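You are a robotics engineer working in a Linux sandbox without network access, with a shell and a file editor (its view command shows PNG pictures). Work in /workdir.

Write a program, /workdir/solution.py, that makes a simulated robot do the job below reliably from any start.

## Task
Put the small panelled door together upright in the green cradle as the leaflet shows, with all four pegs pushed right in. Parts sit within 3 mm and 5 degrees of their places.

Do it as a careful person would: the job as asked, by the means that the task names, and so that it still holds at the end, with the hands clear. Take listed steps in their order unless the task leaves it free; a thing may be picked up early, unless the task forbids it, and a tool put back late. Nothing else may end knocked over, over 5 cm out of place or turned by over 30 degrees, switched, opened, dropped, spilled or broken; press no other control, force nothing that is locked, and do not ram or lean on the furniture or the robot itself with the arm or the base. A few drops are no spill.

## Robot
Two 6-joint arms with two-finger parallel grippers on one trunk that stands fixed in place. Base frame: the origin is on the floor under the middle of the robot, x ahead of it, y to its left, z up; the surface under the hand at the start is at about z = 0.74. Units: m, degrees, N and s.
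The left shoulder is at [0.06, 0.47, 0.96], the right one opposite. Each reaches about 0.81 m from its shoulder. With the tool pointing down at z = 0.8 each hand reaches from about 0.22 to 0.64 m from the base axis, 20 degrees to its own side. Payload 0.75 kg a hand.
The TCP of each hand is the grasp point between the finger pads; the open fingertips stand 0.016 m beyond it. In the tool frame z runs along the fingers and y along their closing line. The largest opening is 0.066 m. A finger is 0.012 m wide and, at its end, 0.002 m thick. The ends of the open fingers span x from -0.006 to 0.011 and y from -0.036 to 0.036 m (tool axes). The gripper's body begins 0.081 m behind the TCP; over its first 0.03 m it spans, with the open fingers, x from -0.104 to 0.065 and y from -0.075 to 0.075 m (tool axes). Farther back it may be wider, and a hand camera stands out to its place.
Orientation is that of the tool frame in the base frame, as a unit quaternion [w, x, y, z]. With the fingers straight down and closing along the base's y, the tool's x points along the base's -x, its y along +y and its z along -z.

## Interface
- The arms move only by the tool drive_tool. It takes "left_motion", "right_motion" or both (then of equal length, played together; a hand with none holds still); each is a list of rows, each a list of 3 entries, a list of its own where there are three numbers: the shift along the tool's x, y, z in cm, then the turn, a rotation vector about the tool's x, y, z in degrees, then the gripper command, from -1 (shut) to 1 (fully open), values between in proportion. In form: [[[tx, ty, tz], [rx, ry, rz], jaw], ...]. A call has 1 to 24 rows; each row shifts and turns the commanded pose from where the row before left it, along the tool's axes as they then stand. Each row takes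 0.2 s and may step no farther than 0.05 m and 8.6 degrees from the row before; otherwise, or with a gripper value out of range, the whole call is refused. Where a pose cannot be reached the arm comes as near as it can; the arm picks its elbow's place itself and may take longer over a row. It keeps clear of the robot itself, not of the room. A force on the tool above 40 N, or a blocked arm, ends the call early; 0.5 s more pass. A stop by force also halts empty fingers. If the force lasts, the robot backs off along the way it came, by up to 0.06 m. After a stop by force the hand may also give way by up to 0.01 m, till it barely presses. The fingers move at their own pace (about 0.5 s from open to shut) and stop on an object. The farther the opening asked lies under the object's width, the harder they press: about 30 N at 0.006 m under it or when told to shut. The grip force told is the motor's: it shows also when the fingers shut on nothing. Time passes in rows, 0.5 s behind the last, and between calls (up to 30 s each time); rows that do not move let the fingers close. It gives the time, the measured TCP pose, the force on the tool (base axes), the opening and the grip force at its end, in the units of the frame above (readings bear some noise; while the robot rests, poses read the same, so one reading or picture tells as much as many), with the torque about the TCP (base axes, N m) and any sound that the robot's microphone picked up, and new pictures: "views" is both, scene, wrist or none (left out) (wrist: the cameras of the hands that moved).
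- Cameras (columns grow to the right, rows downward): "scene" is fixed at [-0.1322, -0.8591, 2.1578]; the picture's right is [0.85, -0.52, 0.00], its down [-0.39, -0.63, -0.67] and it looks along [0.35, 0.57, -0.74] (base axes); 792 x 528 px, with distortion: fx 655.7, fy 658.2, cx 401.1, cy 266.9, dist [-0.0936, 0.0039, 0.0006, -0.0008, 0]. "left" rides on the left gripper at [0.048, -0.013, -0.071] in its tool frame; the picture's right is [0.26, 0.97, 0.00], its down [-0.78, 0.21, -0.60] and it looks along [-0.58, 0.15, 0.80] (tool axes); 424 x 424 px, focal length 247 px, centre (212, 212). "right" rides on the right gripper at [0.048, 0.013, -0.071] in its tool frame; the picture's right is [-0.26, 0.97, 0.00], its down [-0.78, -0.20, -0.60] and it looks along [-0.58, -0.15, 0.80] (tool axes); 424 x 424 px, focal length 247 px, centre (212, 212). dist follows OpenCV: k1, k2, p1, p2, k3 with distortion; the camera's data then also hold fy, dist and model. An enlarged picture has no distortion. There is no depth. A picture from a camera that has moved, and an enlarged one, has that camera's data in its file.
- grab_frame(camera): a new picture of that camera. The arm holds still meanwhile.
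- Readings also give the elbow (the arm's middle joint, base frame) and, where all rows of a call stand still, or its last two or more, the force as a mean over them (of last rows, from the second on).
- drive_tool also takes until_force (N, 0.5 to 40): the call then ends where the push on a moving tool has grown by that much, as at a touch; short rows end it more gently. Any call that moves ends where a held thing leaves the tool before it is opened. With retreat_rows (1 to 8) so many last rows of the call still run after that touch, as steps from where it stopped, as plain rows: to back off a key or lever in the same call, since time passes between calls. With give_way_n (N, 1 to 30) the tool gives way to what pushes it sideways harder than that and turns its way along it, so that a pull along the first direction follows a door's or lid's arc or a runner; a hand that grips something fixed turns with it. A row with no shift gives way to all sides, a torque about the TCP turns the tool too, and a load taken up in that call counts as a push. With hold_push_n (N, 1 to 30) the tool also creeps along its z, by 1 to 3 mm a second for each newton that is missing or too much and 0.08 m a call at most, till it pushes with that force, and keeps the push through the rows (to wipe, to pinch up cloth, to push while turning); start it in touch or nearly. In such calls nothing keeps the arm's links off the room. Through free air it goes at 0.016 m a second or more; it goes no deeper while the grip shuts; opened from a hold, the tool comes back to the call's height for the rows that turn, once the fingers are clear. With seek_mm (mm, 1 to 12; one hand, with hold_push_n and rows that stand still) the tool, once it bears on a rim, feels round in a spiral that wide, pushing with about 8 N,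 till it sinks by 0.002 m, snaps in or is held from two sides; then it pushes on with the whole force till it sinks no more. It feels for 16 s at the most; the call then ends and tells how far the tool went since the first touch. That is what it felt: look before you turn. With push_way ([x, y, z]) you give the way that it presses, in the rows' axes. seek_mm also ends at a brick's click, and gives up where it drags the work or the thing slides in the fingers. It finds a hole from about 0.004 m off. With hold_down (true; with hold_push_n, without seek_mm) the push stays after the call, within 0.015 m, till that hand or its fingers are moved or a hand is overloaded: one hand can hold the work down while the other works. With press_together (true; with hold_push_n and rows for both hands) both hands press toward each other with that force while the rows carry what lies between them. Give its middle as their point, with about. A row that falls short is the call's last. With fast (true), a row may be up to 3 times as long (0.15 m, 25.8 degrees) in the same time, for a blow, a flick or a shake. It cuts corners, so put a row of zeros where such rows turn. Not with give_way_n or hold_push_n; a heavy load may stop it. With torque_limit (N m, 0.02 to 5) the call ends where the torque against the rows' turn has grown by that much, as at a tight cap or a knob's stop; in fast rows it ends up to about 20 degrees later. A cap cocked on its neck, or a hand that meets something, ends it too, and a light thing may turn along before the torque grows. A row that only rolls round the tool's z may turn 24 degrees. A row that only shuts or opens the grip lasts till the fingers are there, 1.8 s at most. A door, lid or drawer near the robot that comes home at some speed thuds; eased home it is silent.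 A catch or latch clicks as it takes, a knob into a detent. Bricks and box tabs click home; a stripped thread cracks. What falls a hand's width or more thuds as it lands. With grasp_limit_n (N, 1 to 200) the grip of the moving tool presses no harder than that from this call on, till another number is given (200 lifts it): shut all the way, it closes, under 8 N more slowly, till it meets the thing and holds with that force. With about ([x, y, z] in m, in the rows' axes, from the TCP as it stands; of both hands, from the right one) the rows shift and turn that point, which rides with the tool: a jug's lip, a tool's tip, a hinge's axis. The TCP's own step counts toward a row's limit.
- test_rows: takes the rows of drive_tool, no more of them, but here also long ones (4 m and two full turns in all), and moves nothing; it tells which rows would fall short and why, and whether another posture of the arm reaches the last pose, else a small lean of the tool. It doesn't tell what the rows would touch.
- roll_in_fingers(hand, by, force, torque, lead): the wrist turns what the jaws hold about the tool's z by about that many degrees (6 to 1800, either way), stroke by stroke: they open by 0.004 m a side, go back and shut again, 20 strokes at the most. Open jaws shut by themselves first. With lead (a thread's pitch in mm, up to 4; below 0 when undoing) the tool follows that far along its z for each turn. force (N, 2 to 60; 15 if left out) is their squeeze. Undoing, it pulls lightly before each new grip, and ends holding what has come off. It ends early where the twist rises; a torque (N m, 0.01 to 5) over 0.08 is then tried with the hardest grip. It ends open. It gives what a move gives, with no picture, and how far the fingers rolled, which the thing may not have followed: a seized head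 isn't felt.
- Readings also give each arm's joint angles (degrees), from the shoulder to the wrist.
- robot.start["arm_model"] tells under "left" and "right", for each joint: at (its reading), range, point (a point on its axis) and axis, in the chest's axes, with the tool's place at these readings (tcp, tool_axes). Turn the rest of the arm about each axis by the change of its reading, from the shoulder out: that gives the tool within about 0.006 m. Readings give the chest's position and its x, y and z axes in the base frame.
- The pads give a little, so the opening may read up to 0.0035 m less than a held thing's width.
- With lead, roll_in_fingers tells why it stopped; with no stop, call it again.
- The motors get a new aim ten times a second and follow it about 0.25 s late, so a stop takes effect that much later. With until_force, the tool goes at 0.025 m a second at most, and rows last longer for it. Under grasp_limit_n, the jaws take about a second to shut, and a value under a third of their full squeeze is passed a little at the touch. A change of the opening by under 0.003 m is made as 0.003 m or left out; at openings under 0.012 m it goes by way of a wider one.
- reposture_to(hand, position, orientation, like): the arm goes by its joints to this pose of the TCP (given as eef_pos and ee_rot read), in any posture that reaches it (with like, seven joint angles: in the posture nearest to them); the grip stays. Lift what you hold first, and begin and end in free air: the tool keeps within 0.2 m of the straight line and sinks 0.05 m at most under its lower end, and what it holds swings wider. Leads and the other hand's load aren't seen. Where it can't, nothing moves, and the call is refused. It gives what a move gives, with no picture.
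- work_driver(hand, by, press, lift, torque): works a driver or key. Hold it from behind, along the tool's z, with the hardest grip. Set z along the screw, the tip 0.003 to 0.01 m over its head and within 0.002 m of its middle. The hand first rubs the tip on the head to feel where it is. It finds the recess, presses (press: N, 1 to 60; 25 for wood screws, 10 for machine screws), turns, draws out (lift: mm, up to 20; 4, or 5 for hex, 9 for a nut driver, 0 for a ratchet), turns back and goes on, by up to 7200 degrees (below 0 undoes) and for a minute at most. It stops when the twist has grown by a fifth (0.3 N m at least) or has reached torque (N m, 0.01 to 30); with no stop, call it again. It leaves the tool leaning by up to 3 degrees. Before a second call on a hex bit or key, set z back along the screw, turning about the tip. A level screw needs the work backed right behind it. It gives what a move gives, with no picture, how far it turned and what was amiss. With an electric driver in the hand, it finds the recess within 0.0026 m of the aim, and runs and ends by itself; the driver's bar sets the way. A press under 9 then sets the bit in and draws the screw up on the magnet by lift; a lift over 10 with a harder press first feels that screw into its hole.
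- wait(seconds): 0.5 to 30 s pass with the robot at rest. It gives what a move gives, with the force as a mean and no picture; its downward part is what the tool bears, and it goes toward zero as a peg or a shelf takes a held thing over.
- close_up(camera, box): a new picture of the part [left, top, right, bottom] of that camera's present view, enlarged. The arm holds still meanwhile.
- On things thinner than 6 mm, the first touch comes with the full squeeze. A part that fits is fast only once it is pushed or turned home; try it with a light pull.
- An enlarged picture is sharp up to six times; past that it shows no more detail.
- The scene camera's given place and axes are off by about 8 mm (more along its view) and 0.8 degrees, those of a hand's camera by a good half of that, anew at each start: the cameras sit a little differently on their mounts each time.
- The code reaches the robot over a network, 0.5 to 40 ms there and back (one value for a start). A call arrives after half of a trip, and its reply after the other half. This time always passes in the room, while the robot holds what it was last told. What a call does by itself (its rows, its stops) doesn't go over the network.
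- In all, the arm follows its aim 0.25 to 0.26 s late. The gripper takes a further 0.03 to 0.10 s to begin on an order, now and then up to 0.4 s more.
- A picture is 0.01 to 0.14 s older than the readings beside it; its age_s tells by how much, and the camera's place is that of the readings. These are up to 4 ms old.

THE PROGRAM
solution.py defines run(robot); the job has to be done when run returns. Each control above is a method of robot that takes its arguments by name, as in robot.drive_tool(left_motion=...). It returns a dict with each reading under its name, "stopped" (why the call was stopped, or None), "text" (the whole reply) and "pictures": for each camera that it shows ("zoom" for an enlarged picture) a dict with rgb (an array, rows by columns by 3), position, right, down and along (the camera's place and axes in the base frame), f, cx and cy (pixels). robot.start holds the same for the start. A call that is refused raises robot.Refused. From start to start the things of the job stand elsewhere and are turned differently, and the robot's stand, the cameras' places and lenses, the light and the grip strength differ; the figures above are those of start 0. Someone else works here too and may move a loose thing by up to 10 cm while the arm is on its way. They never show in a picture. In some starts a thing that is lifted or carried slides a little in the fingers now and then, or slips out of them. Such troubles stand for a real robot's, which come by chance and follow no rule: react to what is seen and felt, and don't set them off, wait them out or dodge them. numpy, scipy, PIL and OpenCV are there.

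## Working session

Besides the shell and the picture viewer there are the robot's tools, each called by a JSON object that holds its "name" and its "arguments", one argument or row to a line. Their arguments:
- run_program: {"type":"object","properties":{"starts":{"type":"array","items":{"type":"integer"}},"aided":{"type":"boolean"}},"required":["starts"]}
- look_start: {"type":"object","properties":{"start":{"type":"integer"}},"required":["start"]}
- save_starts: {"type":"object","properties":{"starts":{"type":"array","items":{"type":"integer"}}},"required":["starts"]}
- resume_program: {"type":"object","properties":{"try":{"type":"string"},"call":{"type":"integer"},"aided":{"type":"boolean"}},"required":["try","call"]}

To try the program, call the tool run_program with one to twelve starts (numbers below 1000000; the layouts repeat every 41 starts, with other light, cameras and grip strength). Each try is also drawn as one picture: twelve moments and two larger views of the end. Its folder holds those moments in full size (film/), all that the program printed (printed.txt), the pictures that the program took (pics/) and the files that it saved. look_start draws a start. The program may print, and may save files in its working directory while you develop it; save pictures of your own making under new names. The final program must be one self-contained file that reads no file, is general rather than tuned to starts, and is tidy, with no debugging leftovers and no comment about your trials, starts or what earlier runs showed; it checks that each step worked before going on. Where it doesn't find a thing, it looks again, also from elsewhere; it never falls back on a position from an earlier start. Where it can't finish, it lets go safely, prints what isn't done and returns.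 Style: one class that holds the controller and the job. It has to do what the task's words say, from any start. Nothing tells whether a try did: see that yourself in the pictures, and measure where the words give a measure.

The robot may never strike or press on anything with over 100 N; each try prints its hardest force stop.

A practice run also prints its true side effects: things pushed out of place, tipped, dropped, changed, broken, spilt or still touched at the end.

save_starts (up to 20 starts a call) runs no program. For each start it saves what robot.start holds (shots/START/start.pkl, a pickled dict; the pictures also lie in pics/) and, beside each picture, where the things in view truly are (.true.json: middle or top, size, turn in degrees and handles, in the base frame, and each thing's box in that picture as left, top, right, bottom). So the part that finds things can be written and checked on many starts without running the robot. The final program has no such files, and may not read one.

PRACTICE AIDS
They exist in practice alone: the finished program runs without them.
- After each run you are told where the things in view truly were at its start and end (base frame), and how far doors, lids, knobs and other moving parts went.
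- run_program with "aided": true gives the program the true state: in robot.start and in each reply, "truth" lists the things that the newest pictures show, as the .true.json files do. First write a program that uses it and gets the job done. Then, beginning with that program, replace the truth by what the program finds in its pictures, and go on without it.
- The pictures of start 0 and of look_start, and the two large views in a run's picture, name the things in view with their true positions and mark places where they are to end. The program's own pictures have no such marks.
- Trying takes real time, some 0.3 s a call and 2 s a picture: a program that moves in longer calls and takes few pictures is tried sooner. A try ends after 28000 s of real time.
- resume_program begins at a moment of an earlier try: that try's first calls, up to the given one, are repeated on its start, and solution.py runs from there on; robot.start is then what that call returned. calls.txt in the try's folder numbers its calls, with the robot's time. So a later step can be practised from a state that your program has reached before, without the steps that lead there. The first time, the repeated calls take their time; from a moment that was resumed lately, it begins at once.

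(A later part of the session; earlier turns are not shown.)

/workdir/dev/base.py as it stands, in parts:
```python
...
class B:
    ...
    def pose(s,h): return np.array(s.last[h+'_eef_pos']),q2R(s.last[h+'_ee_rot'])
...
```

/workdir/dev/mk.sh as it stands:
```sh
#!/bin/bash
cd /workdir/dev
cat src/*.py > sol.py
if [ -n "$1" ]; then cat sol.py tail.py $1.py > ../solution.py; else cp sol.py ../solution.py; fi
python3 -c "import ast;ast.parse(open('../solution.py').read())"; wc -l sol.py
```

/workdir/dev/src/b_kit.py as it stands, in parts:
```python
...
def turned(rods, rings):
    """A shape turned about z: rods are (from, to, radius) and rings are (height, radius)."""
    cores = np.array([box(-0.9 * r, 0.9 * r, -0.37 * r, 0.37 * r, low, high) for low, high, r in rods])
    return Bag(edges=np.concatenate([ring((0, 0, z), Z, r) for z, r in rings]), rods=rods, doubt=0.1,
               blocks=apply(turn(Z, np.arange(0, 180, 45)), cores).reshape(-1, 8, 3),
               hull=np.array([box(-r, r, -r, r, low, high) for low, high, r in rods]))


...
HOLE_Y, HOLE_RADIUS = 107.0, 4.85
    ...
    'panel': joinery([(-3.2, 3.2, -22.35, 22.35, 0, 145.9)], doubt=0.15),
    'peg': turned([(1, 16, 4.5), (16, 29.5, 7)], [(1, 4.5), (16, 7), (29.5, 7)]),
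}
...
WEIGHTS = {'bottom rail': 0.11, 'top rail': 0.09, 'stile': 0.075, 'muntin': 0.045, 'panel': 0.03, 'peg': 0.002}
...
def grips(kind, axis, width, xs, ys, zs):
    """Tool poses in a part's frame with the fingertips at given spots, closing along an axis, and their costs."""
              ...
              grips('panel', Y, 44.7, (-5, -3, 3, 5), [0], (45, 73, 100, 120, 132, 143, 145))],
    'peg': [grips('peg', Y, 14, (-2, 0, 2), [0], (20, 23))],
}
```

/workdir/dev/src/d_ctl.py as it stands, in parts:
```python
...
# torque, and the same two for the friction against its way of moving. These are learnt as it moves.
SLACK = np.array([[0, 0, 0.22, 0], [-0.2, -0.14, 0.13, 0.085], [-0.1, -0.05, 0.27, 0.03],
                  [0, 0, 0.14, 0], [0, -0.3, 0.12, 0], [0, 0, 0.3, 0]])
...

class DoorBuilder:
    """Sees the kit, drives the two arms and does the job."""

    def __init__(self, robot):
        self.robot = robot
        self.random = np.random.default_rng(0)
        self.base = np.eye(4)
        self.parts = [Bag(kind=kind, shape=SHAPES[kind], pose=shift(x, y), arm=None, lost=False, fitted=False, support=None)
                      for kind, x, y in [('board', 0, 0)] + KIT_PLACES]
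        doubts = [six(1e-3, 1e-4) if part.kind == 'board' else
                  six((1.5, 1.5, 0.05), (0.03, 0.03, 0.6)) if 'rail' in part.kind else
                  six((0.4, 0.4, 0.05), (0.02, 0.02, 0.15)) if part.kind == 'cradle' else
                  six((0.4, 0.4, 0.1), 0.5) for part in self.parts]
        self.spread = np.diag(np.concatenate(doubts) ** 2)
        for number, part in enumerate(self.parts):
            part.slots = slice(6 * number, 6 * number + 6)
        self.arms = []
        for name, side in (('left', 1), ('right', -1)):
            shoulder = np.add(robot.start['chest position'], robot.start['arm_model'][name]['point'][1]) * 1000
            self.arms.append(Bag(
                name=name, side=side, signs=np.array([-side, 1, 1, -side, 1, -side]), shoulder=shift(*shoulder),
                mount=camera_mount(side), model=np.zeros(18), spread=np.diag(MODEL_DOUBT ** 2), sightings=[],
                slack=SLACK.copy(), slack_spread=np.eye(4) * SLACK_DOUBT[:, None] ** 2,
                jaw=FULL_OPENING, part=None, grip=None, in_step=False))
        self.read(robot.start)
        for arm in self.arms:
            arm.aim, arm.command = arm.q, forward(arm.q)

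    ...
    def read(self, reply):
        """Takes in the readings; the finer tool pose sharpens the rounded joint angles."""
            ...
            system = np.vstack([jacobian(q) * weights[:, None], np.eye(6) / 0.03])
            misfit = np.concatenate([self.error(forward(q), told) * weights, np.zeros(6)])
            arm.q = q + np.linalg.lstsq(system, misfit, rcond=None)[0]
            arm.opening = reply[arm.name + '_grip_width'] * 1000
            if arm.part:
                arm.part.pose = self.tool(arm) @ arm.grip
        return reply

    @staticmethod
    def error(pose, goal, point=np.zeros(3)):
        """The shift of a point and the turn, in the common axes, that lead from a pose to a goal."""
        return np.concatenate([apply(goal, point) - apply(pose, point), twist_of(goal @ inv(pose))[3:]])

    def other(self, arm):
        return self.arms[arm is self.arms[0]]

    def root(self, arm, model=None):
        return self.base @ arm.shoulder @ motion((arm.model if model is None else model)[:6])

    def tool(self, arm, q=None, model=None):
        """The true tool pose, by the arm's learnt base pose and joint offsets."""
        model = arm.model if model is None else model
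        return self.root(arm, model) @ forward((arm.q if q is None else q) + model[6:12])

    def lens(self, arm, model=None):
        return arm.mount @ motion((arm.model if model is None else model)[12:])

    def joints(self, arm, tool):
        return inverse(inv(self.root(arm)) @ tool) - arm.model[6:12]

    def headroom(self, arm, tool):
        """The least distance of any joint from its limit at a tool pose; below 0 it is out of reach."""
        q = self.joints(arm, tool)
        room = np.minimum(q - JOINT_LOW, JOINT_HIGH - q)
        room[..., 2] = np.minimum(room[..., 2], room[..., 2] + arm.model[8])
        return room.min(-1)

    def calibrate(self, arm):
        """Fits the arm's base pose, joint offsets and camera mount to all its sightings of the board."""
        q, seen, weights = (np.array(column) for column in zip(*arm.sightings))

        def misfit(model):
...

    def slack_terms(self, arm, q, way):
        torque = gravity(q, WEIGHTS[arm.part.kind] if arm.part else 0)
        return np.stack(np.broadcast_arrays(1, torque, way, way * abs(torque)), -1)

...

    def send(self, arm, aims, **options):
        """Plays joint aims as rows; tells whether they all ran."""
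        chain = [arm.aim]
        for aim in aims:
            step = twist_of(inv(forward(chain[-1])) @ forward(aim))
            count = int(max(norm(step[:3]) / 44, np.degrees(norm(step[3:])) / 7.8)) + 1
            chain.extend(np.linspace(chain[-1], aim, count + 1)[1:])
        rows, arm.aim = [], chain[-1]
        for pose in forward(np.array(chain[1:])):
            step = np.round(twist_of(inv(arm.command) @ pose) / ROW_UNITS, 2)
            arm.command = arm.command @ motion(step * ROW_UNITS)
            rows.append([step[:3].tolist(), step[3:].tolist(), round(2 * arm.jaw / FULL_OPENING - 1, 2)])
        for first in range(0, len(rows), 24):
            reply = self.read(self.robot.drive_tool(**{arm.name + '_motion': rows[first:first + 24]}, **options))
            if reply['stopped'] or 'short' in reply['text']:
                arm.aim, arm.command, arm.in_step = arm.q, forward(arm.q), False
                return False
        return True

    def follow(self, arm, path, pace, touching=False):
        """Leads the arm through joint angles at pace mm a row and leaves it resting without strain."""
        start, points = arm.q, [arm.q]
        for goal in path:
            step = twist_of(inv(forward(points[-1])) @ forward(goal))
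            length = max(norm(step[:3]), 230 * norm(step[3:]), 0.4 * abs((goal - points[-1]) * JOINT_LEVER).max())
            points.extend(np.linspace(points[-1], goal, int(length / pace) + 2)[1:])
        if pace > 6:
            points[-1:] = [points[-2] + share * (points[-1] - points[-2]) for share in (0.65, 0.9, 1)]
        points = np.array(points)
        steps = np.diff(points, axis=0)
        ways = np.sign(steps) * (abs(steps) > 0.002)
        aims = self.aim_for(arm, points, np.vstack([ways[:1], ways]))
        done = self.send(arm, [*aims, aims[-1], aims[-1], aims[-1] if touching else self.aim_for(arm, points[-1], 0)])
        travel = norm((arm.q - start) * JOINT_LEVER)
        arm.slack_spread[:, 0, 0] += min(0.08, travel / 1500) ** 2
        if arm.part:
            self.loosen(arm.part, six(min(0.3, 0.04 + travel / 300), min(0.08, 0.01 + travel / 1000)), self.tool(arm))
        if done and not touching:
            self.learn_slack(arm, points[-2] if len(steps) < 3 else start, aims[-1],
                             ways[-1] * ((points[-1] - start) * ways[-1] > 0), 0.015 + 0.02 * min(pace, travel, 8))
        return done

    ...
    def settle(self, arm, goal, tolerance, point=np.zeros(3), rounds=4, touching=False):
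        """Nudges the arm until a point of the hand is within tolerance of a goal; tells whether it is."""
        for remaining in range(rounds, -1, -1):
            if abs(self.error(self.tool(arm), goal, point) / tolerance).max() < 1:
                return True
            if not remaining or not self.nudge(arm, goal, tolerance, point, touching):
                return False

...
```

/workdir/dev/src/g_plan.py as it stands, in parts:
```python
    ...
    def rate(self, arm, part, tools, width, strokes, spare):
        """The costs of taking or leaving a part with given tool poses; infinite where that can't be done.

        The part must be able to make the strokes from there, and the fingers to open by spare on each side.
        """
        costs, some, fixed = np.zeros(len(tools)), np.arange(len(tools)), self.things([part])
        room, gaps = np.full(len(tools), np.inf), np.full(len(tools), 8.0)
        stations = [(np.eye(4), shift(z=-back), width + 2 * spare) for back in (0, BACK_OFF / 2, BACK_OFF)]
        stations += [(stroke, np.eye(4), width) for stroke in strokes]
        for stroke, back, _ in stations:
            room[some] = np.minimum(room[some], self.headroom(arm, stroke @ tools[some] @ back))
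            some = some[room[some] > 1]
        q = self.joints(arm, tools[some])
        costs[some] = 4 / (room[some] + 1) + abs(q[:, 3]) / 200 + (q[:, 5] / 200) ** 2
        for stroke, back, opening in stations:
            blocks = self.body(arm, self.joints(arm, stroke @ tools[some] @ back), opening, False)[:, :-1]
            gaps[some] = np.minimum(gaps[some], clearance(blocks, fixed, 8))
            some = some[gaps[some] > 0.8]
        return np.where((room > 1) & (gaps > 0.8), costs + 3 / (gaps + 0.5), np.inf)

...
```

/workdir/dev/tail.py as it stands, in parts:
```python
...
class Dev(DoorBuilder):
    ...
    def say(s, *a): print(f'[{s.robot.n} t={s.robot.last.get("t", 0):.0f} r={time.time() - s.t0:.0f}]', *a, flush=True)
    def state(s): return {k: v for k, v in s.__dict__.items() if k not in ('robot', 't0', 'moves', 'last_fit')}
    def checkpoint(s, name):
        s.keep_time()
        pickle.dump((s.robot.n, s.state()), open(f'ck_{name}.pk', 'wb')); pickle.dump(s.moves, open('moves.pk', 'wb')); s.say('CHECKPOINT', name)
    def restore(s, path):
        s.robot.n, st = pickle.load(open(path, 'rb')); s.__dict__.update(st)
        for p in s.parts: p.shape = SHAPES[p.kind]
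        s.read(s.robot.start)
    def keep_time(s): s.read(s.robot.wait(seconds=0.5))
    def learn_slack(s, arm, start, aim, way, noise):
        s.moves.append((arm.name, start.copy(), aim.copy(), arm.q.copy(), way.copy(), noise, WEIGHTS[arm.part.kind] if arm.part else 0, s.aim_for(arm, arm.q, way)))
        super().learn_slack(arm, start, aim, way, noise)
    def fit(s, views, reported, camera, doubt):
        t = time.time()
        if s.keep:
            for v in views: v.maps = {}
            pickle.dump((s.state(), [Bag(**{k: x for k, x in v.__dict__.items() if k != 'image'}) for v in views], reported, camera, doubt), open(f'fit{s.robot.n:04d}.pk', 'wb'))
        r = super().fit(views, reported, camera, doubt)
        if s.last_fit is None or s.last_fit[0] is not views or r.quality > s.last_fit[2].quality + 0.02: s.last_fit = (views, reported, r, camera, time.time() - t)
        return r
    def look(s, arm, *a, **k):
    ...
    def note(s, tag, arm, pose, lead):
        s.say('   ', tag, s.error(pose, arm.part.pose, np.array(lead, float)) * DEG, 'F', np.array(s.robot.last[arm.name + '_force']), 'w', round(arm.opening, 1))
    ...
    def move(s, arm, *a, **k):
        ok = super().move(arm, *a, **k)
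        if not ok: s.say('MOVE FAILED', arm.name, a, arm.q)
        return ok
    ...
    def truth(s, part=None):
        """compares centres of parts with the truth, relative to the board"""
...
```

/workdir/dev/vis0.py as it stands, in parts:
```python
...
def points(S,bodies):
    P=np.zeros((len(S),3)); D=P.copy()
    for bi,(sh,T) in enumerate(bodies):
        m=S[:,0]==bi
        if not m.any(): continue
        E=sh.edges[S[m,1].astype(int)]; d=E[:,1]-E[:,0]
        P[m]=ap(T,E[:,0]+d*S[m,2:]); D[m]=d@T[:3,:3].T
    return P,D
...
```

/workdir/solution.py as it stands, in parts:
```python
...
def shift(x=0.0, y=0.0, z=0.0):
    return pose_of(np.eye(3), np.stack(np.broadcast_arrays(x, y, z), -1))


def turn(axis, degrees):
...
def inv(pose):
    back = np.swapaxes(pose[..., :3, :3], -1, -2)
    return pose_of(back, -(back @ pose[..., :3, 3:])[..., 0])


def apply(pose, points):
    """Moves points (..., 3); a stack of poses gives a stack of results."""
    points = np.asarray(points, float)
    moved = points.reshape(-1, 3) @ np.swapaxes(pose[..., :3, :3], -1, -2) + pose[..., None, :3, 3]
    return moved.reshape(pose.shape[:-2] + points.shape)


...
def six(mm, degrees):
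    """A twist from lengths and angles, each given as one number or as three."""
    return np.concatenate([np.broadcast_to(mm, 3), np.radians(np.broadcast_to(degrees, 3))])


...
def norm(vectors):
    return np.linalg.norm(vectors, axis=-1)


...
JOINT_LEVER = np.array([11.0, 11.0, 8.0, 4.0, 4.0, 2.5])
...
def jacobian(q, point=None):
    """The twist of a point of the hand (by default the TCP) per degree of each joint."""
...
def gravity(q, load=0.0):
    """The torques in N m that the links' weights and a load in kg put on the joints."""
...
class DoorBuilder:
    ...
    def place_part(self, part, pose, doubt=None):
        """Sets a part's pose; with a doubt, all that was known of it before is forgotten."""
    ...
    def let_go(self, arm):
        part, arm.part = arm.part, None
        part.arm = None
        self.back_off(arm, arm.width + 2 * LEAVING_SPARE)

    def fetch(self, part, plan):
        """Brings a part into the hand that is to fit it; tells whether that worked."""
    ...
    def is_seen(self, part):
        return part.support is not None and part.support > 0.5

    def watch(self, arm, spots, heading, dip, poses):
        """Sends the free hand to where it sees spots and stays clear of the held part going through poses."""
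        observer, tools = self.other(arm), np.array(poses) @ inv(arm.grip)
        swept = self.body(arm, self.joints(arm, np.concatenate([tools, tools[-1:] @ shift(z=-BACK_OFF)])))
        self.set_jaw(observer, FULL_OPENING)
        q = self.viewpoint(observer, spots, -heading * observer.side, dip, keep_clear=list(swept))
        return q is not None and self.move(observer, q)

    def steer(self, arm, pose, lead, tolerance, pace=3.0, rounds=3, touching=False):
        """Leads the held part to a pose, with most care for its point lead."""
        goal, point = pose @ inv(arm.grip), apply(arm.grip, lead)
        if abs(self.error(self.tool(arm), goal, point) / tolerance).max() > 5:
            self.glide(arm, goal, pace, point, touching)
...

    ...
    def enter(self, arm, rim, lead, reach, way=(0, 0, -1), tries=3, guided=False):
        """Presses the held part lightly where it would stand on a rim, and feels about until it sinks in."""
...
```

```bash
cd /workdir/dev; python3 - <<'E'
import re
def sub(path, a, b, n=1):
    s = open(path).read(); assert a in s, (path, a); open(path, 'w').write(s.replace(a, b, n))
sub('src/b_kit.py', "turned([(1, 16, 4.5), (16, 29.5, 7)], [(1, 4.5), (16, 7), (29.5, 7)])", "turned([(2, 19, 4), (19, 30, 7)], [(0, 2.4), (19, 7), (30, 7), (31, 6)])")
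sub('src/b_kit.py', "[grips('peg', Y, 14, (-2, 0, 2), [0], (20, 23))]", "[grips('peg', Y, 14, (-3, -1.5, 0, 1.5, 3), [0], (21.5, 23, 24.5))]")
s = open('src/d_ctl.py').read()
a = s.index('SLACK = np.array'); b = s.index('class DoorBuilder')
s = s[:a] + '''SLACK = np.array([[0, 0, 0.25, 0], [0.1, -0.2, 0.35, 0.06], [-0.2, -0.09, 0.3, 0.06],
                  [0, -0.8, 0.17, 0], [0, -0.65, 0.12, 0], [0, -0.5, 0.18, 0]])
SLACK_DOUBT = np.array([[0.1, 0.01, 0.08, 0.01], [0.2, 0.05, 0.12, 0.02], [0.2, 0.06, 0.1, 0.03],
                        [0.1, 0.3, 0.06, 0.05], [0.1, 0.2, 0.05, 0.05], [0.1, 0.3, 0.08, 0.05]])
TREMOR, TREMOR_LENGTH = six(0.55, 0.09), 4.5


''' + s[b:]
a = s.index('    def slack_terms'); b = s.index('    def send')
s = s[:a] + '''    @staticmethod
    def tremor(q):
        """How much the motors' aims scatter, in degrees for each joint."""
        return norm(np.linalg.pinv(jacobian(q)) * TREMOR)

    def slack_terms(self, arm, q, way):
        torque = gravity(q, WEIGHTS[arm.part.kind] if arm.part else 0)
        way = way * np.maximum(0.15, 1 - self.tremor(q) * [0, 1.1, 1.3, 0, 0, 0])
        return np.stack(np.broadcast_arrays(1, torque, way, way * abs(torque)), -1)

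    def aim_for(self, arm, q, way):
        """The aim under which joints that move in the given ways (-1, 0 or 1) come to rest at q."""
        return q + (self.slack_terms(arm, q, way) * arm.slack).sum(-1) + arm.drift

    def learn_slack(self, arm, start, aim, way):
        """Updates the slack of the joints that were pulled along by an aim."""
        terms, noise = self.slack_terms(arm, arm.q, way), 0.08 ** 2 + self.tremor(arm.q) ** 2
        surprise = np.clip(aim - self.aim_for(arm, arm.q, way), -0.6, 0.6)
        for joint in np.flatnonzero(way):
            spread = arm.slack_spread[joint] + np.diag([0.01, 0, 0.005, 0]) ** 2
            gain = spread @ terms[joint] / (terms[joint] @ spread @ terms[joint] + noise[joint])
            arm.slack[joint] += gain * surprise[joint]
            arm.slack_spread[joint] = spread - np.outer(gain, terms[joint] @ spread)
            arm.drift[joint] += 0.6 * surprise[joint]

''' + s[b:]
s = s.replace("""        ways = np.sign(steps) * (abs(steps) > 0.002)
""", """        ways = np.sign(steps) * (abs(steps) > 0.002)
        arm.drift *= np.exp(-(1 + norm(steps * JOINT_LEVER).sum()) / TREMOR_LENGTH)
""")
s = s.replace("        arm.slack_spread[:, 0, 0] += min(0.08, travel / 1500) ** 2\n", "")
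s = s.replace("""            self.learn_slack(arm, points[-2] if len(steps) < 3 else start, aims[-1],
                             ways[-1] * ((points[-1] - start) * ways[-1] > 0), 0.015 + 0.02 * min(pace, travel, 8))""", """            self.learn_slack(arm, start, aims[-1], ways[-1] * ((points[-1] - start) * ways[-1] > 0))""")
s = s.replace("slack=SLACK.copy(), ", "slack=SLACK.copy(), drift=np.zeros(6), ")
open('src/d_ctl.py', 'w').write(s)
sub('src/g_plan.py', "costs[some] = 4 / (room[some] + 1) + abs(q[:, 3]) / 200 + (q[:, 5] / 200) ** 2",
    "costs[some] = 4 / (room[some] + 1) + abs(q[:, 3]) / 200 + (q[:, 5] / 200) ** 2 + (np.maximum(0, 55 - q[:, 2]) / 18) ** 2")
sub('tail.py', """    def learn_slack(s, arm, start, aim, way, noise):
        s.moves.append((arm.name, start.copy(), aim.copy(), arm.q.copy(), way.copy(), noise, WEIGHTS[arm.part.kind] if arm.part else 0, s.aim_for(arm, arm.q, way)))
        super().learn_slack(arm, start, aim, way, noise)""", """    def learn_slack(s, arm, start, aim, way):
        s.moves.append((arm.name, start.copy(), aim.copy(), arm.q.copy(), way.copy(), 0, WEIGHTS[arm.part.kind] if arm.part else 0, s.aim_for(arm, arm.q, way)))
        super().learn_slack(arm, start, aim, way)
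    def route(s, arm, goal, margin):
        t = time.time(); r = super().route(arm, goal, margin)
        if time.time() - t > 3:
            s.say(f'slow route {time.time() - t:.1f}s', arm.name, margin, None if r is None else len(r))
            pickle.dump((s.state(), arm.name, goal, margin), open(f'route{s.robot.n:04d}_{margin:.0f}.pk', 'wb'))
        return r""")
sub('tail.py', """        s.read(s.robot.start)
    def keep_time""", """        for a in s.arms:
            if not hasattr(a, 'drift'): a.drift = np.zeros(6); a.slack = SLACK.copy(); a.slack_spread = np.eye(4) * SLACK_DOUBT[:, None] ** 2
        s.read(s.robot.start)
    def keep_time""")
E
cat > src/i_job.py <<'E'

    # ------------------------------------------------------------ the joints of the door

    def level(self, pose, height):
        """An upright pose at a height, with the place and the heading of another."""
        return shift(pose[X, 3], pose[Y, 3], height) @ turn(Z, np.degrees(np.arctan2(-pose[X, Y], pose[Y, Y])))

    def inspect(self, arm, spots, field=70):
        """Lets the free hand's camera measure the held part against the others."""
        return self.look(self.other(arm), spots, field, focus=arm.part) and self.is_seen(arm.part)

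    def approach(self, arm, step, spots, heading, dip):
        """Brings the held part close to its joint in two stages, measuring it at each."""
        if not self.watch(arm, spots[:1] * 2 + spots, heading, dip, step.seat() @ np.array(step.way)):
            return False
        for way in step.way[:2]:
            self.steer(arm, step.seat() @ way, np.zeros(3), six(1.5, 0.5))
            if not self.inspect(arm, spots):
                return False
        return True

    def lower(self, arm, pose, spots, slack):
        """Takes the held part the rest of the way; tells whether it is seen to be within slack of there."""
        self.steer(arm, pose, np.zeros(3), six(np.where(abs(pose[:3, Z]) > 0.5, 0.8, 3), 1), 1.5, 2)
        self.note('lowered', arm, pose, np.zeros(3))
        return self.inspect(arm, spots) and (inv(pose) @ arm.part.pose)[Z, 3] < slack

    def fit_bottom_rail(self, arm, step, lift):
        side = self.other(arm).side
        spots = [(0, 120 * side, 50), (0, -110 * side, 50)]
        return (self.approach(arm, step, spots, 60, 35)
                and self.enter(arm, step.seat() @ shift(0.5, 0, 9), np.zeros(3), six((0.8, 1.2, 0), (0, 0, 0.3)))
                and self.lower(arm, step.seat() @ shift(z=lift), spots, 8 - lift))

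    def fit_stile(self, arm, step, lift):
        lead, out = np.zeros(3), step.side
        spots, reach = [(0, HOLE_Y * out, 80)], six((1.2, 0.3, 0), 0)
        return (self.approach(arm, step, spots, 65, 20)
                and self.enter(arm, step.seat() @ shift(-0.1, 1.8 * out, 44), lead, reach)
                and self.enter(arm, step.seat() @ shift(-0.6, 1.8 * out, 39), lead, reach, guided=True)
                and self.enter(arm, step.seat() @ shift(0.5, -0.7 * out, 9), lead, six((1.2, 1.2, 0), 0), guided=True)
                and self.lower(arm, step.seat() @ shift(z=lift), spots, 5))

    def fit_peg(self, arm, step, lift):
        spots, way = [apply(step.seat(), (0, 0, 26))], (1, 0, 0)
        return (self.approach(arm, step, spots, 65, 30)
                and self.enter(arm, step.seat() @ shift(z=17.5), np.zeros(3), six((0, 1, 1), 0), way)
                and self.enter(arm, step.seat() @ shift(z=11.5), np.zeros(3), six((0, 1, 1), 0), way, guided=True)
                and self.lower(arm, step.seat() @ shift(z=lift), spots, 3))

    def fit_muntin(self, arm, step, lift):
        spots = [(0, 0, 84)]
        return (self.approach(arm, step, spots, 55, 25)
                and self.enter(arm, step.seat() @ shift(z=8.4), np.zeros(3), six((1.2, 0, 0), 0))
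                and self.settle(arm, step.seat() @ shift(z=3) @ inv(arm.grip), six((2, 0.4, 2), 0.6), apply(arm.grip, np.zeros(3)))
                and self.lower(arm, step.seat() @ shift(z=lift), spots, 3))

    def fit_dark_panel(self, arm, step, lift):
        spots, corner = [(0, 62 * step.side, 84)], np.array([0, -22.35 * step.side, 0])
        if not (self.approach(arm, step, spots, 55, 25)
                and self.enter(arm, step.seat() @ shift(0, -20 * step.side, 9), np.zeros(3), six((1.2, 0, 0), (0, 0, 0.8)))):
            return False
        for way in step.way[2:]:
            self.steer(arm, step.seat() @ way, corner, six((2, 0.5, 1), (0.6, 0.4, 1)), 2)
            self.note('lean', arm, step.seat() @ way, corner)
            self.inspect(arm, spots)
        return True

    def fit_light_panel(self, arm, step, lift):
        lead, spots = np.zeros(3), [(0, 20 * step.side, 215)]
        if not (self.approach(arm, step, spots, 60, 30)
                and self.enter(arm, step.seat() @ shift(z=146), lead, six(0, 0), tries=6)
                and self.inspect(arm, spots)
                and self.enter(arm, step.seat() @ shift(z=138), lead, six(0, 0), tries=8)):
            return False
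        self.steer(arm, step.seat() @ shift(z=16), lead, six(1.5, 0.5), 3)
        spots = [(0, 40 * step.side, 84)]
        return (self.watch(arm, spots, 55, 25, step.seat() @ np.array(step.way))
                and self.inspect(arm, spots)
                and self.enter(arm, step.seat() @ shift(z=9), lead, six((1.2, 0, 0), (0, 0, 1)))
                and self.lower(arm, step.seat() @ shift(z=lift), spots, 8 - lift))

    def fit_top_rail(self, arm, step, lift):
        lead, side = np.zeros(3), self.other(arm).side
        spots = [(0, 107 * side, 246), (0, -107 * side, 246)]
        return (self.approach(arm, step, spots, 65, 25)
                and self.enter(arm, step.seat() @ shift(z=36), lead, six((1.5, 1, 0), (0, 0, 0.5)), tries=6)
                and self.enter(arm, step.seat() @ shift(z=7), lead, six((1.5, 0, 0), (0, 0, 0.5)), guided=True)
                and self.lower(arm, step.seat() @ shift(z=lift), spots, 3))

    def steps(self):
        cradle, rail, top, outer_stile, inner_stile, muntin = self.parts[1:7]
        stiles, pegs = {-1: outer_stile, 1: inner_stile}, iter(self.parts[:10:-1])

        def step(part, fit, seat, way, releases=(0,), width=None, side=0):
            return Bag(part=part, fit=fit, seat=seat, way=way, releases=releases, width=width, side=side)

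        def on_rail(y, z):
            return lambda: self.level(rail.pose @ shift(y=y), z)

        def down(*heights):
            return [shift(z=height) for height in heights]

        def peg(side, height):
            return step(next(pegs), self.fit_peg, lambda: stiles[side].pose @ shift(9, 0, height) @ turn(Y, -90),
                        down(32, 24, 0), (0, 2, 4), side=side)

        yield step(rail, self.fit_bottom_rail, lambda: self.level(cradle.pose, 36), [shift(-5, 0, 50), shift(-2.5, 0, 13), shift()], (0, 2, 4, 6))
        for side in (-1, 1):
            yield step(stiles[side], self.fit_stile, on_rail(HOLE_Y * side, 36),
                       [shift(0, 2 * side, 58), shift(0, 2 * side, 48), shift()], (0, 3), side=side)
        for side in (-1, 1):
            yield peg(side, 22)
        yield step(muntin, self.fit_muntin, on_rail(0, 71.6), down(24, 14, 0), (0, 2))
        for panel, side in ((self.parts[7], -1), (self.parts[10], 1)):
            lean = shift(y=-22.35 * side) @ turn(X, 8.5 * side) @ shift(y=22.35 * side)
            yield step(panel, self.fit_dark_panel, on_rail(75.6 * side, 71),
                       [shift(0, -20 * side, 24), shift(0, -20 * side, 14), shift(0, -20 * side, 0.5), shift(0, -9 * side, 0.5) @ lean, lean], width=44.7, side=side)
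        for panel, side in ((self.parts[8], -1), (self.parts[9], 1)):
            yield step(panel, self.fit_light_panel, on_rail(29.6 * side, 71), down(160, 152, 70, 0), (4, 5, 6, 7), 44.7, side)
        yield step(top, self.fit_top_rail, on_rail(0, 210), down(52, 42, 0), (0, 3))
        for side in (-1, 1):
            yield peg(side, 192)

    def do(self, step):
        part = step.part
        plan = self.plan(part, step)
        if plan is None or not self.fetch(part, plan):
            return False
        arm = part.arm
        if not self.move(arm, self.joints(arm, step.seat() @ step.way[0] @ inv(arm.grip))) or not step.fit(arm, step, plan.lift):
            return False
        self.let_go(arm)
        self.place_part(part, step.seat(), six((0.5, 0.6, 0.15), (0.15, 0.1, 0.3)) if part.kind != 'peg' else six((0.5, 0.5, 2), 2))
        return self.look(self.other(arm), [part.pose[:3, 3]], focus=part)
E
cat > x5.py <<'E'

def run(robot):
    d = Dev(robot); d.restore(CK)
    for k, step in enumerate(d.steps()):
        if k < FIRST: continue
        if k > LAST: break
        ok = d.do(step); d.say('STEP', k, ok, d.truth(step.part))
        d.checkpoint(f'{k}' if ok else 'fail')
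        if not ok: break
    d.keep_time()
E
cat > go.sh <<'E'
#!/bin/bash
# go.sh xN checkpoint first last
cd /workdir/dev; ./mk.sh $1
echo "CK, FIRST, LAST = '/workdir/runs/$2', $3, $4" >> ../solution.py
E
chmod +x go.sh; ./go.sh x5 015_start0/ck_2.pk 3 5
```

```text
1357 sol.py
```

{"name": "resume_program", "arguments": {
  "try": "015_start0",
  "call": 175,
  "aided": true
}}

```text
start 0: the program ran to its end; ended at 728 s after 115 calls; force stops 0; side effects: none; picture: runs/017_start0/film.png
truly, at the start (base frame, m): wide bottom rail middle [0.42, 0.02, 0.781], turned -90.0 degrees; narrow top rail middle [0.355, 0.02, 0.777], turned -90.0 degrees; oak stile middle [0.56, 0.37, 0.864], turned -90.0 degrees; oak stile middle [0.56, 0.295, 0.864], turned -90.0 degrees; oak muntin middle [0.56, 0.225, 0.832], turned -90.0 degrees; walnut panel middle [0.49, -0.205, 0.833], turned -90.0 degrees; maple panel middle [0.49, -0.295, 0.833], turned -90.0 degrees; maple panel middle [0.57, -0.205, 0.833], turned -90.0 degrees; walnut panel middle [0.57, -0.295, 0.833], turned -90.0 degrees; walnut peg middle [0.43, 0.355, 0.775], turned -90.0 degrees; walnut peg middle [0.43, 0.305, 0.775], turned -90.0 degrees; walnut peg middle [0.43, 0.255, 0.775], turned -90.0 degrees; walnut peg middle [0.43, 0.205, 0.775], turned -90.0 degrees; door cradle middle [0.52, 0.02, 0.797], turned -90.0 degrees; panelled door kit board middle [0.47, 0.02, 0.767], turned -90.0 degrees
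truly, at the end (base frame, m): wide bottom rail middle [0.521, 0.02, 0.817], turned -90.0 degrees; narrow top rail middle [0.355, 0.02, 0.777], turned -90.0 degrees; oak stile middle [0.52, -0.087, 0.9], turned -90.0 degrees; oak stile middle [0.521, 0.127, 0.9], turned -90.0 degrees; oak muntin middle [0.52, 0.019, 0.904], turned -91.0 degrees; walnut panel middle [0.49, -0.205, 0.833], turned -90.0 degrees; maple panel middle [0.49, -0.295, 0.833], turned -90.0 degrees; maple panel middle [0.57, -0.205, 0.833], turned -90.0 degrees; walnut panel middle [0.57, -0.295, 0.833], turned -90.0 degrees; walnut peg middle [0.43, 0.355, 0.775], turned -90.0 degrees; walnut peg middle [0.43, 0.305, 0.775], turned -90.0 degrees; walnut peg middle [0.513, 0.128, 0.817], turned -109.0 degrees; walnut peg middle [0.513, -0.087, 0.817], turned 87.0 degrees; door cradle middle [0.521, 0.02, 0.797], turned -90.0 degrees; panelled door kit board middle [0.47, 0.02, 0.767], turned -90.0 degrees; panelled door leaflet middle [0.817, 0.009, 0.873], turned -88.0 degrees
 t=627 r=158]     press [ 2.42 -0.95 -0.05  0.13  0.03 -0.04] F [-3.6  3.9  1. ] w 12.5
[243 t=630 r=161]     lowered [-0.67 -1.21 -0.05  0.13  0.08  0.07] F [ 2.4 -1.5 -1.1] w 12.5
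[245 t=630 r=163] look right True q=0.78 dt=2.2 cam [ 0.71  0.2   1.89 -0.11  0.17 -0.19] weak {'muntin6': 0.08} 
        focus 0.9 [ 0.09 -0.35  0.23  0.1   0.19  0.23] sd [0.35 0.64 0.22 0.43 0.33 2.07]
[249 t=638 r=169] look right True q=0.75 dt=2.1 cam [ 0.12  0.75  2.61  0.12  0.24 -0.08] weak {'muntin6': 0.0} 
        focus 0.72 [-0.65  0.06  0.19  0.13 -0.93  2.36] sd [0.27 0.42 0.11 0.34 0.37 1.96]
[249 t=638 r=170] STEP 4 True peg true [ -7. 108.  58.] yaw -109.0 tilt 93 est-true [-0.57 -0.42 -0.2 ] rot [  1.52 -90.91   1.41]
[250 t=640 r=171] CHECKPOINT 4
[250 t=640 r=171] plan muntin cost 3.6 lift 0.0 dt=0.4 [('left', np.int64(30), array([ 8.,  0., 65.]), array([ 0.87,  0.  , -0.5 ]))] None
[254 t=651 r=177] look left True q=0.78 dt=1.4 cam [-0.07  0.46 -0.46 -0.01 -0.02  0.15] weak {'stile5': 0.44} 
        focus 0.98 [ 0.02  0.01 -0.01  0.01 -0.01 -0.02] sd [0.09 0.1  0.06 0.05 0.06 0.11]
[259 t=663 r=183] take left muntin True support 0.9791666666666666 opening 29.0 [ 0.06 -0.   -0.17 -0.    0.03  0.  ]
[272 t=704 r=212] look right True q=0.86 dt=1.3 cam [-0.61  0.63 -0.21  0.04  0.02 -0.02] weak {'stile5': 0.39} 
        focus 0.91 [ 0.1   1.98 -0.49  0.99 -0.72  0.47] sd [0.27 0.39 0.22 0.23 0.19 0.17]
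[275 t=706 r=215] look right True q=0.86 dt=1.2 cam [-0.47  0.45 -0.28  0.02  0.02 -0.01] weak {'stile5': 0.34} 
        focus 0.92 [-0.11  0.11 -0.22 -0.04 -0.07  0.08] sd [0.21 0.3  0.18 0.17 0.13 0.12]
[278 t=712 r=219]     hover [ 0.8  -0.7   3.54 -0.35 -0.25  0.15] F [-0.2  1.5 -0.6] w 29.0
[279 t=714 r=220]     press [-0.2  -0.44 -5.45 -0.01  0.07 -0.11] F [0.  2.5 1.5] w 29.0
[282 t=720 r=226]     lowered [ 0.27  0.14 -0.07  0.07 -0.2  -0.59] F [ 0.6  0.  -1.2] w 29.0
[284 t=720 r=227] look right True q=0.89 dt=1.0 cam [-0.34 -0.03 -0.52 -0.06  0.02 -0.01] weak {'stile5': 0.29, 'peg14': 0.5} 
        focus 0.95 [ 0.21  0.02 -0.06 -0.04 -0.03  0.05] sd [0.2  0.28 0.22 0.17 0.13 0.11]
[288 t=726 r=231] look right True q=0.88 dt=1.1 cam [-0.25  0.05 -0.46 -0.04  0.01 -0.02] weak {'stile5': 0.39, 'peg14': 0.42} 
        focus 0.93 [ 0.34  0.09  0.   -0.01  0.   -0.29] sd [0.23 0.34 0.15 0.13 0.09 0.16]
[288 t=726 r=231] STEP 5 True muntin true [  0.  -1. 145.] yaw -91.0 tilt 90 est-true [ 0.26  1.2  -0.5 ] rot [-0.01  0.   -0.36]
[289 t=727 r=232] CHECKPOINT 5
```

```bash
cd /workdir; cat runs/017_start0/printed.txt | cut -c1-220 | head -48; ls runs/017_start0
```

```text
[175 t=458 r=7] plan peg cost 4.1 lift 0.0 dt=6.8 [('left', np.int64(14), array([-2., -2., 25.]), array([ 0.47,  0.39, -0.79]))] None
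[180 t=476 r=19] look left True q=0.89 dt=1.4 cam [-0.05  0.11  0.24  0.01 -0.02  0.08] weak {} 
        focus 0.67 [-0.02 -0.02 -0.03 -0.02  0.02  0.  ] sd [0.17 0.18 0.08 0.38 0.39 0.5 ]
[186 t=490 r=29] take left peg True support 0.6666666666666666 opening 12.5 [-0.    0.   -0.27 -0.    0.01 -0.  ]
[197 t=526 r=61] look right True q=0.73 dt=3.0 cam [ 0.06  0.33  0.08 -0.1   0.15 -0.1 ] weak {'muntin6': 0.37, 'panel7': 0.0} 
        focus 0.93 [-0.36  0.69  0.56  0.01  0.12 -0.04] sd [0.19 0.29 0.12 0.28 0.28 0.67]
[200 t=530 r=66] look right True q=0.74 dt=2.0 cam [ 0.07  0.33  0.05 -0.08  0.12 -0.12] weak {'muntin6': 0.37, 'panel7': 0.0} 
        focus 0.91 [0.1  0.04 0.14 0.03 0.06 0.15] sd [0.15 0.24 0.12 0.22 0.21 0.67]
[202 t=535 r=70]     hover [-2.33  0.47  0.19  0.13 -0.03  0.25] F [ 0.6  0.4 -1.2] w 12.5
[203 t=537 r=73]     press [ 1.5  -0.48 -0.45  0.12 -0.01 -0.43] F [-4.3  6.4  2.1] w 12.5
[204 t=542 r=78]     sweep [ 4.04 -0.67 -0.63 -0.2   0.17 -0.16] F [-2.   1.2  2.2] w 12.5
[205 t=544 r=81]     press [ 3.33 -0.95 -0.3  -0.07  0.07 -0.11] F [-4.9  7.9  2.9] w 12.5
[208 t=550 r=88]     lowered [-0.16 -0.83  0.49  0.   -0.21 -0.04] F [ 1.1 -0.8 -0.6] w 12.5
[210 t=550 r=90] look right True q=0.78 dt=2.4 cam [ 0.12  0.16  0.3  -0.08  0.13 -0.1 ] weak {'muntin6': 0.37, 'panel7': 0.0} 
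        focus 0.88 [-0.06  0.    0.    0.01 -0.   -0.05] sd [0.18 0.26 0.15 0.21 0.2  0.66]
[214 t=556 r=97] look right True q=0.78 dt=2.0 cam [ 0.32  0.16  0.23 -0.07  0.09 -0.13] weak {'muntin6': 0.37, 'panel7': 0.0} 
        focus 0.72 [-0.08 -0.6  -0.19 -0.11 -2.   -3.64] sd [0.25 0.37 0.13 0.35 0.37 1.87]
[214 t=556 r=97] STEP 3 True peg true [  -6. -107.   58.] yaw 87.0 tilt 92 est-true [-0.89  0.34 -0.88] rot [ -3.12 -92.    -2.85]
[215 t=559 r=98] CHECKPOINT 3
[215 t=559 r=107] plan peg cost 3.5 lift 0.0 dt=8.9 [('left', np.int64(14), array([ 0.,  1., 24.]), array([ 0.11,  0.6 , -0.79]))] None
[219 t=576 r=116] look left True q=0.88 dt=0.9 cam [ 0.03  0.13 -0.09  0.11 -0.   -0.08] weak {'cradle1': 0.21} 
        focus 0.68 [ 0.01 -0.05  0.   -0.09  0.01 -0.01] sd [0.17 0.19 0.08 0.39 0.37 0.5 ]
[225 t=589 r=123] take left peg True support 0.6785714285714286 opening 12.5 [-0.88  0.    0.11 -0.   -0.17  0.  ]
[234 t=609 r=141] look right True q=0.85 dt=3.0 cam [ 0.73  0.94  0.54 -0.01  0.16  0.03] weak {'top rail3': 0.08, 'muntin6': 0.15} 
        focus 0.97 [-0.8   0.47  2.01  0.04 -0.23  1.96] sd [0.49 0.88 0.2  0.6  0.47 2.1 ]
[237 t=613 r=146] look right True q=0.86 dt=2.2 cam [ 0.43  0.91  0.64 -0.06  0.17  0.03] weak {'top rail3': 0.2, 'muntin6': 0.08} 
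        focus 0.95 [-0.02  0.01  0.03 -0.07 -0.13 -0.05] sd [0.4  0.72 0.17 0.51 0.36 2.09]
[239 t=619 r=149]     hover [-1.54 -0.43 -0.34 -0.12 -0.06  0.07] F [ 2.1 -2.8 -1.7] w 12.5
[240 t=621 r=151]     press [ 0.12 -1.6  -0.62  0.01  0.06 -0.21] F [-8.   6.2  4.7] w 12.5
[241 t=625 r=156]     sweep [ 4.97 -1.38 -0.68 -0.2   0.01 -0.23] F [-1.8  0.6  1.9] w 12.5
[242 t=627 r=158]     press [ 2.42 -0.95 -0.05  0.13  0.03 -0.04] F [-3.6  3.9  1. ] w 12.5
[243 t=630 r=161]     lowered [-0.67 -1.21 -0.05  0.13  0.08  0.07] F [ 2.4 -1.5 -1.1] w 12.5
[245 t=630 r=163] look right True q=0.78 dt=2.2 cam [ 0.71  0.2   1.89 -0.11  0.17 -0.19] weak {'muntin6': 0.08} 
        focus 0.9 [ 0.09 -0.35  0.23  0.1   0.19  0.23] sd [0.35 0.64 0.22 0.43 0.33 2.07]
[249 t=638 r=169] look right True q=0.75 dt=2.1 cam [ 0.12  0.75  2.61  0.12  0.24 -0.08] weak {'muntin6': 0.0} 
        focus 0.72 [-0.65  0.06  0.19  0.13 -0.93  2.36] sd [0.27 0.42 0.11 0.34 0.37 1.96]
[249 t=638 r=170] STEP 4 True peg true [ -7. 108.  58.] yaw -109.0 tilt 93 est-true [-0.57 -0.42 -0.2 ] rot [  1.52 -90.91   1.41]
[250 t=640 r=171] CHECKPOINT 4
[250 t=640 r=171] plan muntin cost 3.6 lift 0.0 dt=0.4 [('left', np.int64(30), array([ 8.,  0., 65.]), array([ 0.87,  0.  , -0.5 ]))] None
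[254 t=651 r=177] look left True q=0.78 dt=1.4 cam [-0.07  0.46 -0.46 -0.01 -0.02  0.15] weak {'stile5': 0.44} 
        focus 0.98 [ 0.02  0.01 -0.01  0.01 -0.01 -0.02] sd [0.09 0.1  0.06 0.05 0.06 0.11]
[259 t=663 r=183] take left muntin True support 0.9791666666666666 opening 29.0 [ 0.06 -0.   -0.17 -0.    0.03  0.  ]
[272 t=704 r=212] look right True q=0.86 dt=1.3 cam [-0.61  0.63 -0.21  0.04  0.02 -0.02] weak {'stile5': 0.39} 
        focus 0.91 [ 0.1   1.98 -0.49  0.99 -0.72  0.47] sd [0.27 0.39 0.22 0.23 0.19 0.17]
[275 t=706 r=215] look right True q=0.86 dt=1.2 cam [-0.47  0.45 -0.28  0.02  0.02 -0.01] weak {'stile5': 0.34} 
        focus 0.92 [-0.11  0.11 -0.22 -0.04 -0.07  0.08] sd [0.21 0.3  0.18 0.17 0.13 0.12]
[278 t=712 r=219]     hover [ 0.8  -0.7   3.54 -0.35 -0.25  0.15] F [-0.2  1.5 -0.6] w 29.0
[279 t=714 r=220]     press [-0.2  -0.44 -5.45 -0.01  0.07 -0.11] F [0.  2.5 1.5] w 29.0
L0180.jpg
L0197.jpg
L0200.jpg
L0210.jpg
L0214.jpg
L0219.jpg
L0234.jpg
L0237.jpg
L0245.jpg
L0249.jpg
L0254.jpg
L0272.jpg
L0275.jpg
L0284.jpg
L0288.jpg
calls.txt
ck_3.pk
ck_4.pk
ck_5.pk
film
film.png
moves.pk
pics
printed.txt
solution.py
```

```bash
cd /workdir; cat > dev/stack.py <<'E'
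import sys
from PIL import Image
ims=[Image.open(f) for f in sys.argv[1:]]
W=max(i.width for i in ims); im=Image.new('RGB',(W,sum(i.height for i in ims))); y=0
for i in ims: im.paste(i,(0,y)); y+=i.height
k=min(1,1500/max(im.size)); im.resize((int(im.width*k),int(im.height*k)),Image.LANCZOS).save('/workdir/m.png')
E
python3 dev/stack.py runs/017_start0/L0249.jpg runs/017_start0/L0288.jpg
```

```text
(no output)
```

View /workdir/m.png

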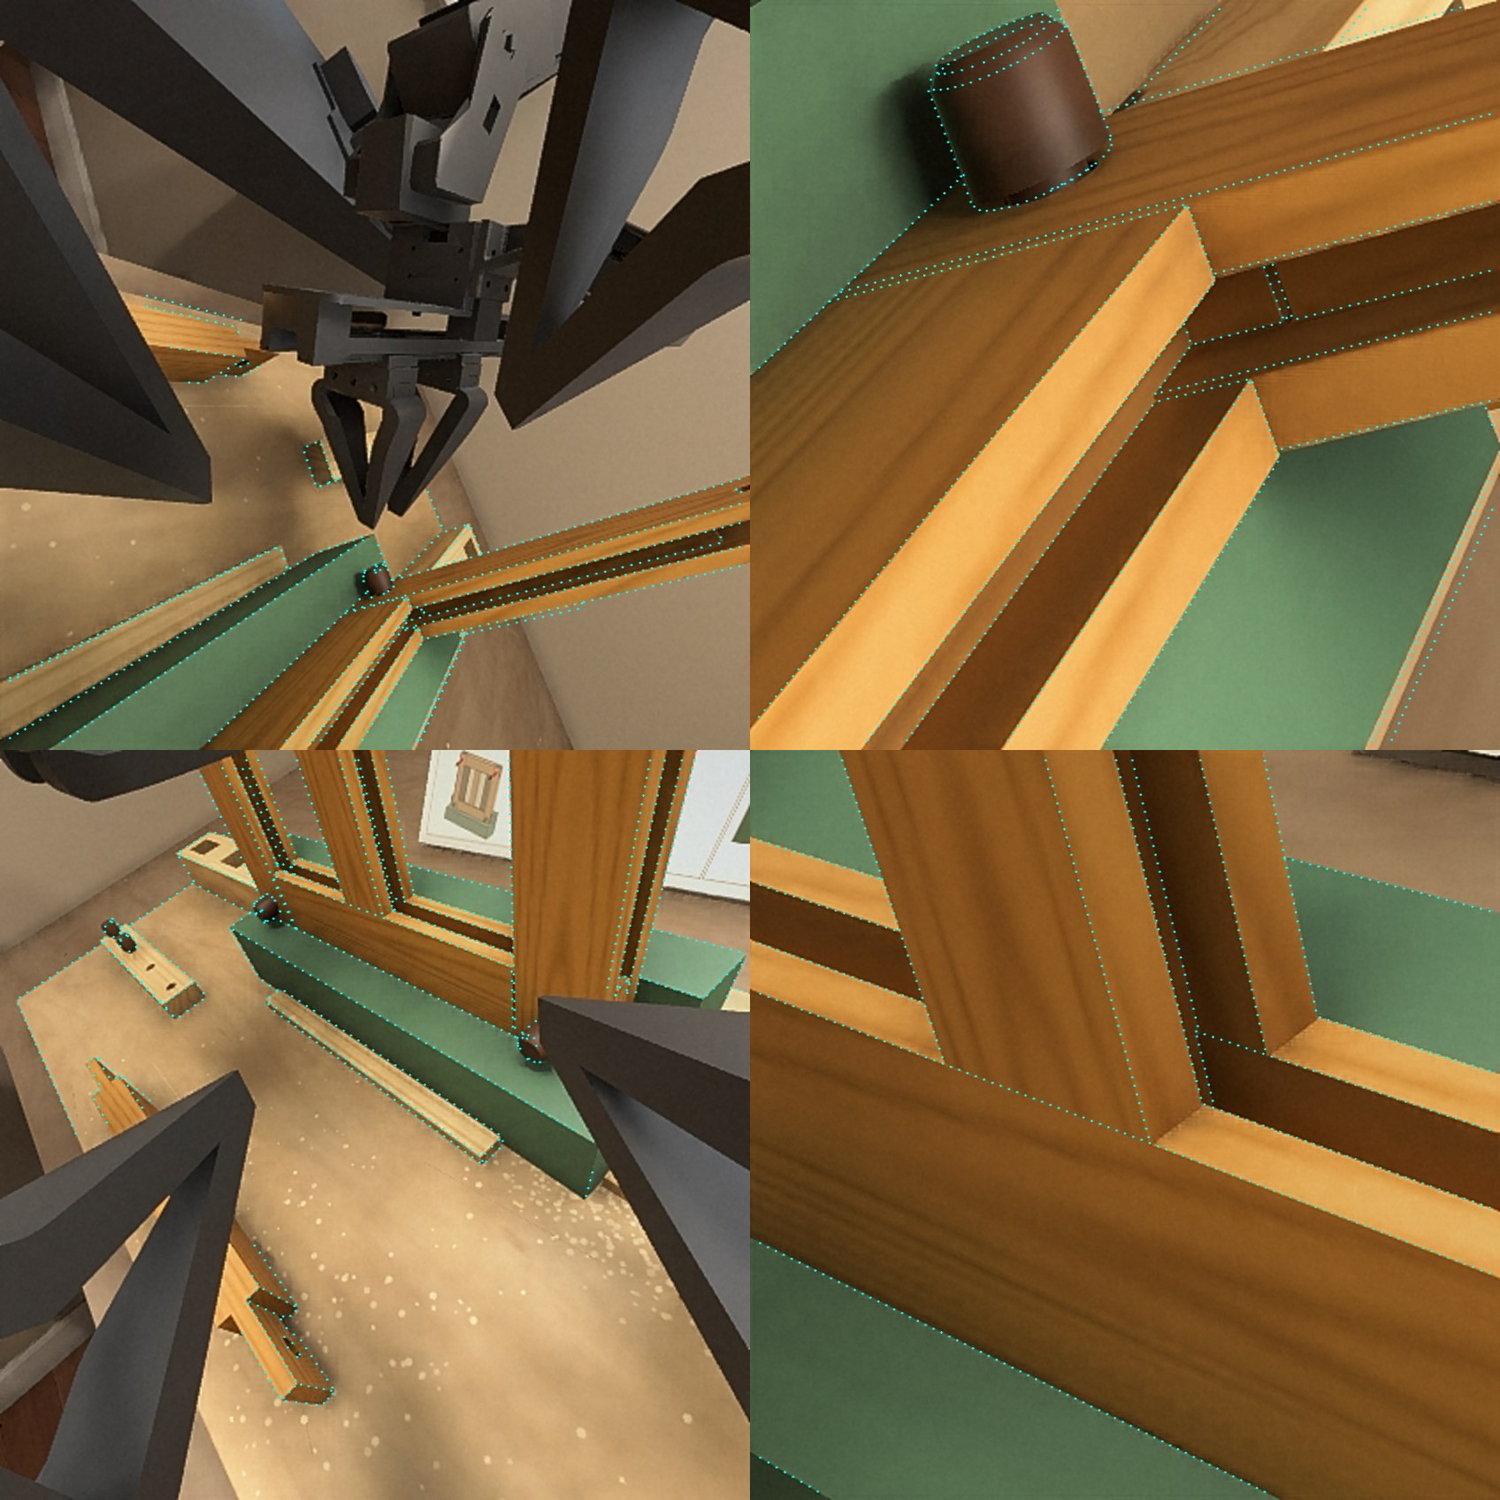

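```bash
cd /workdir/dev; ./go.sh x5 017_start0/ck_5.pk 6 9
```

```text
1357 sol.py
```

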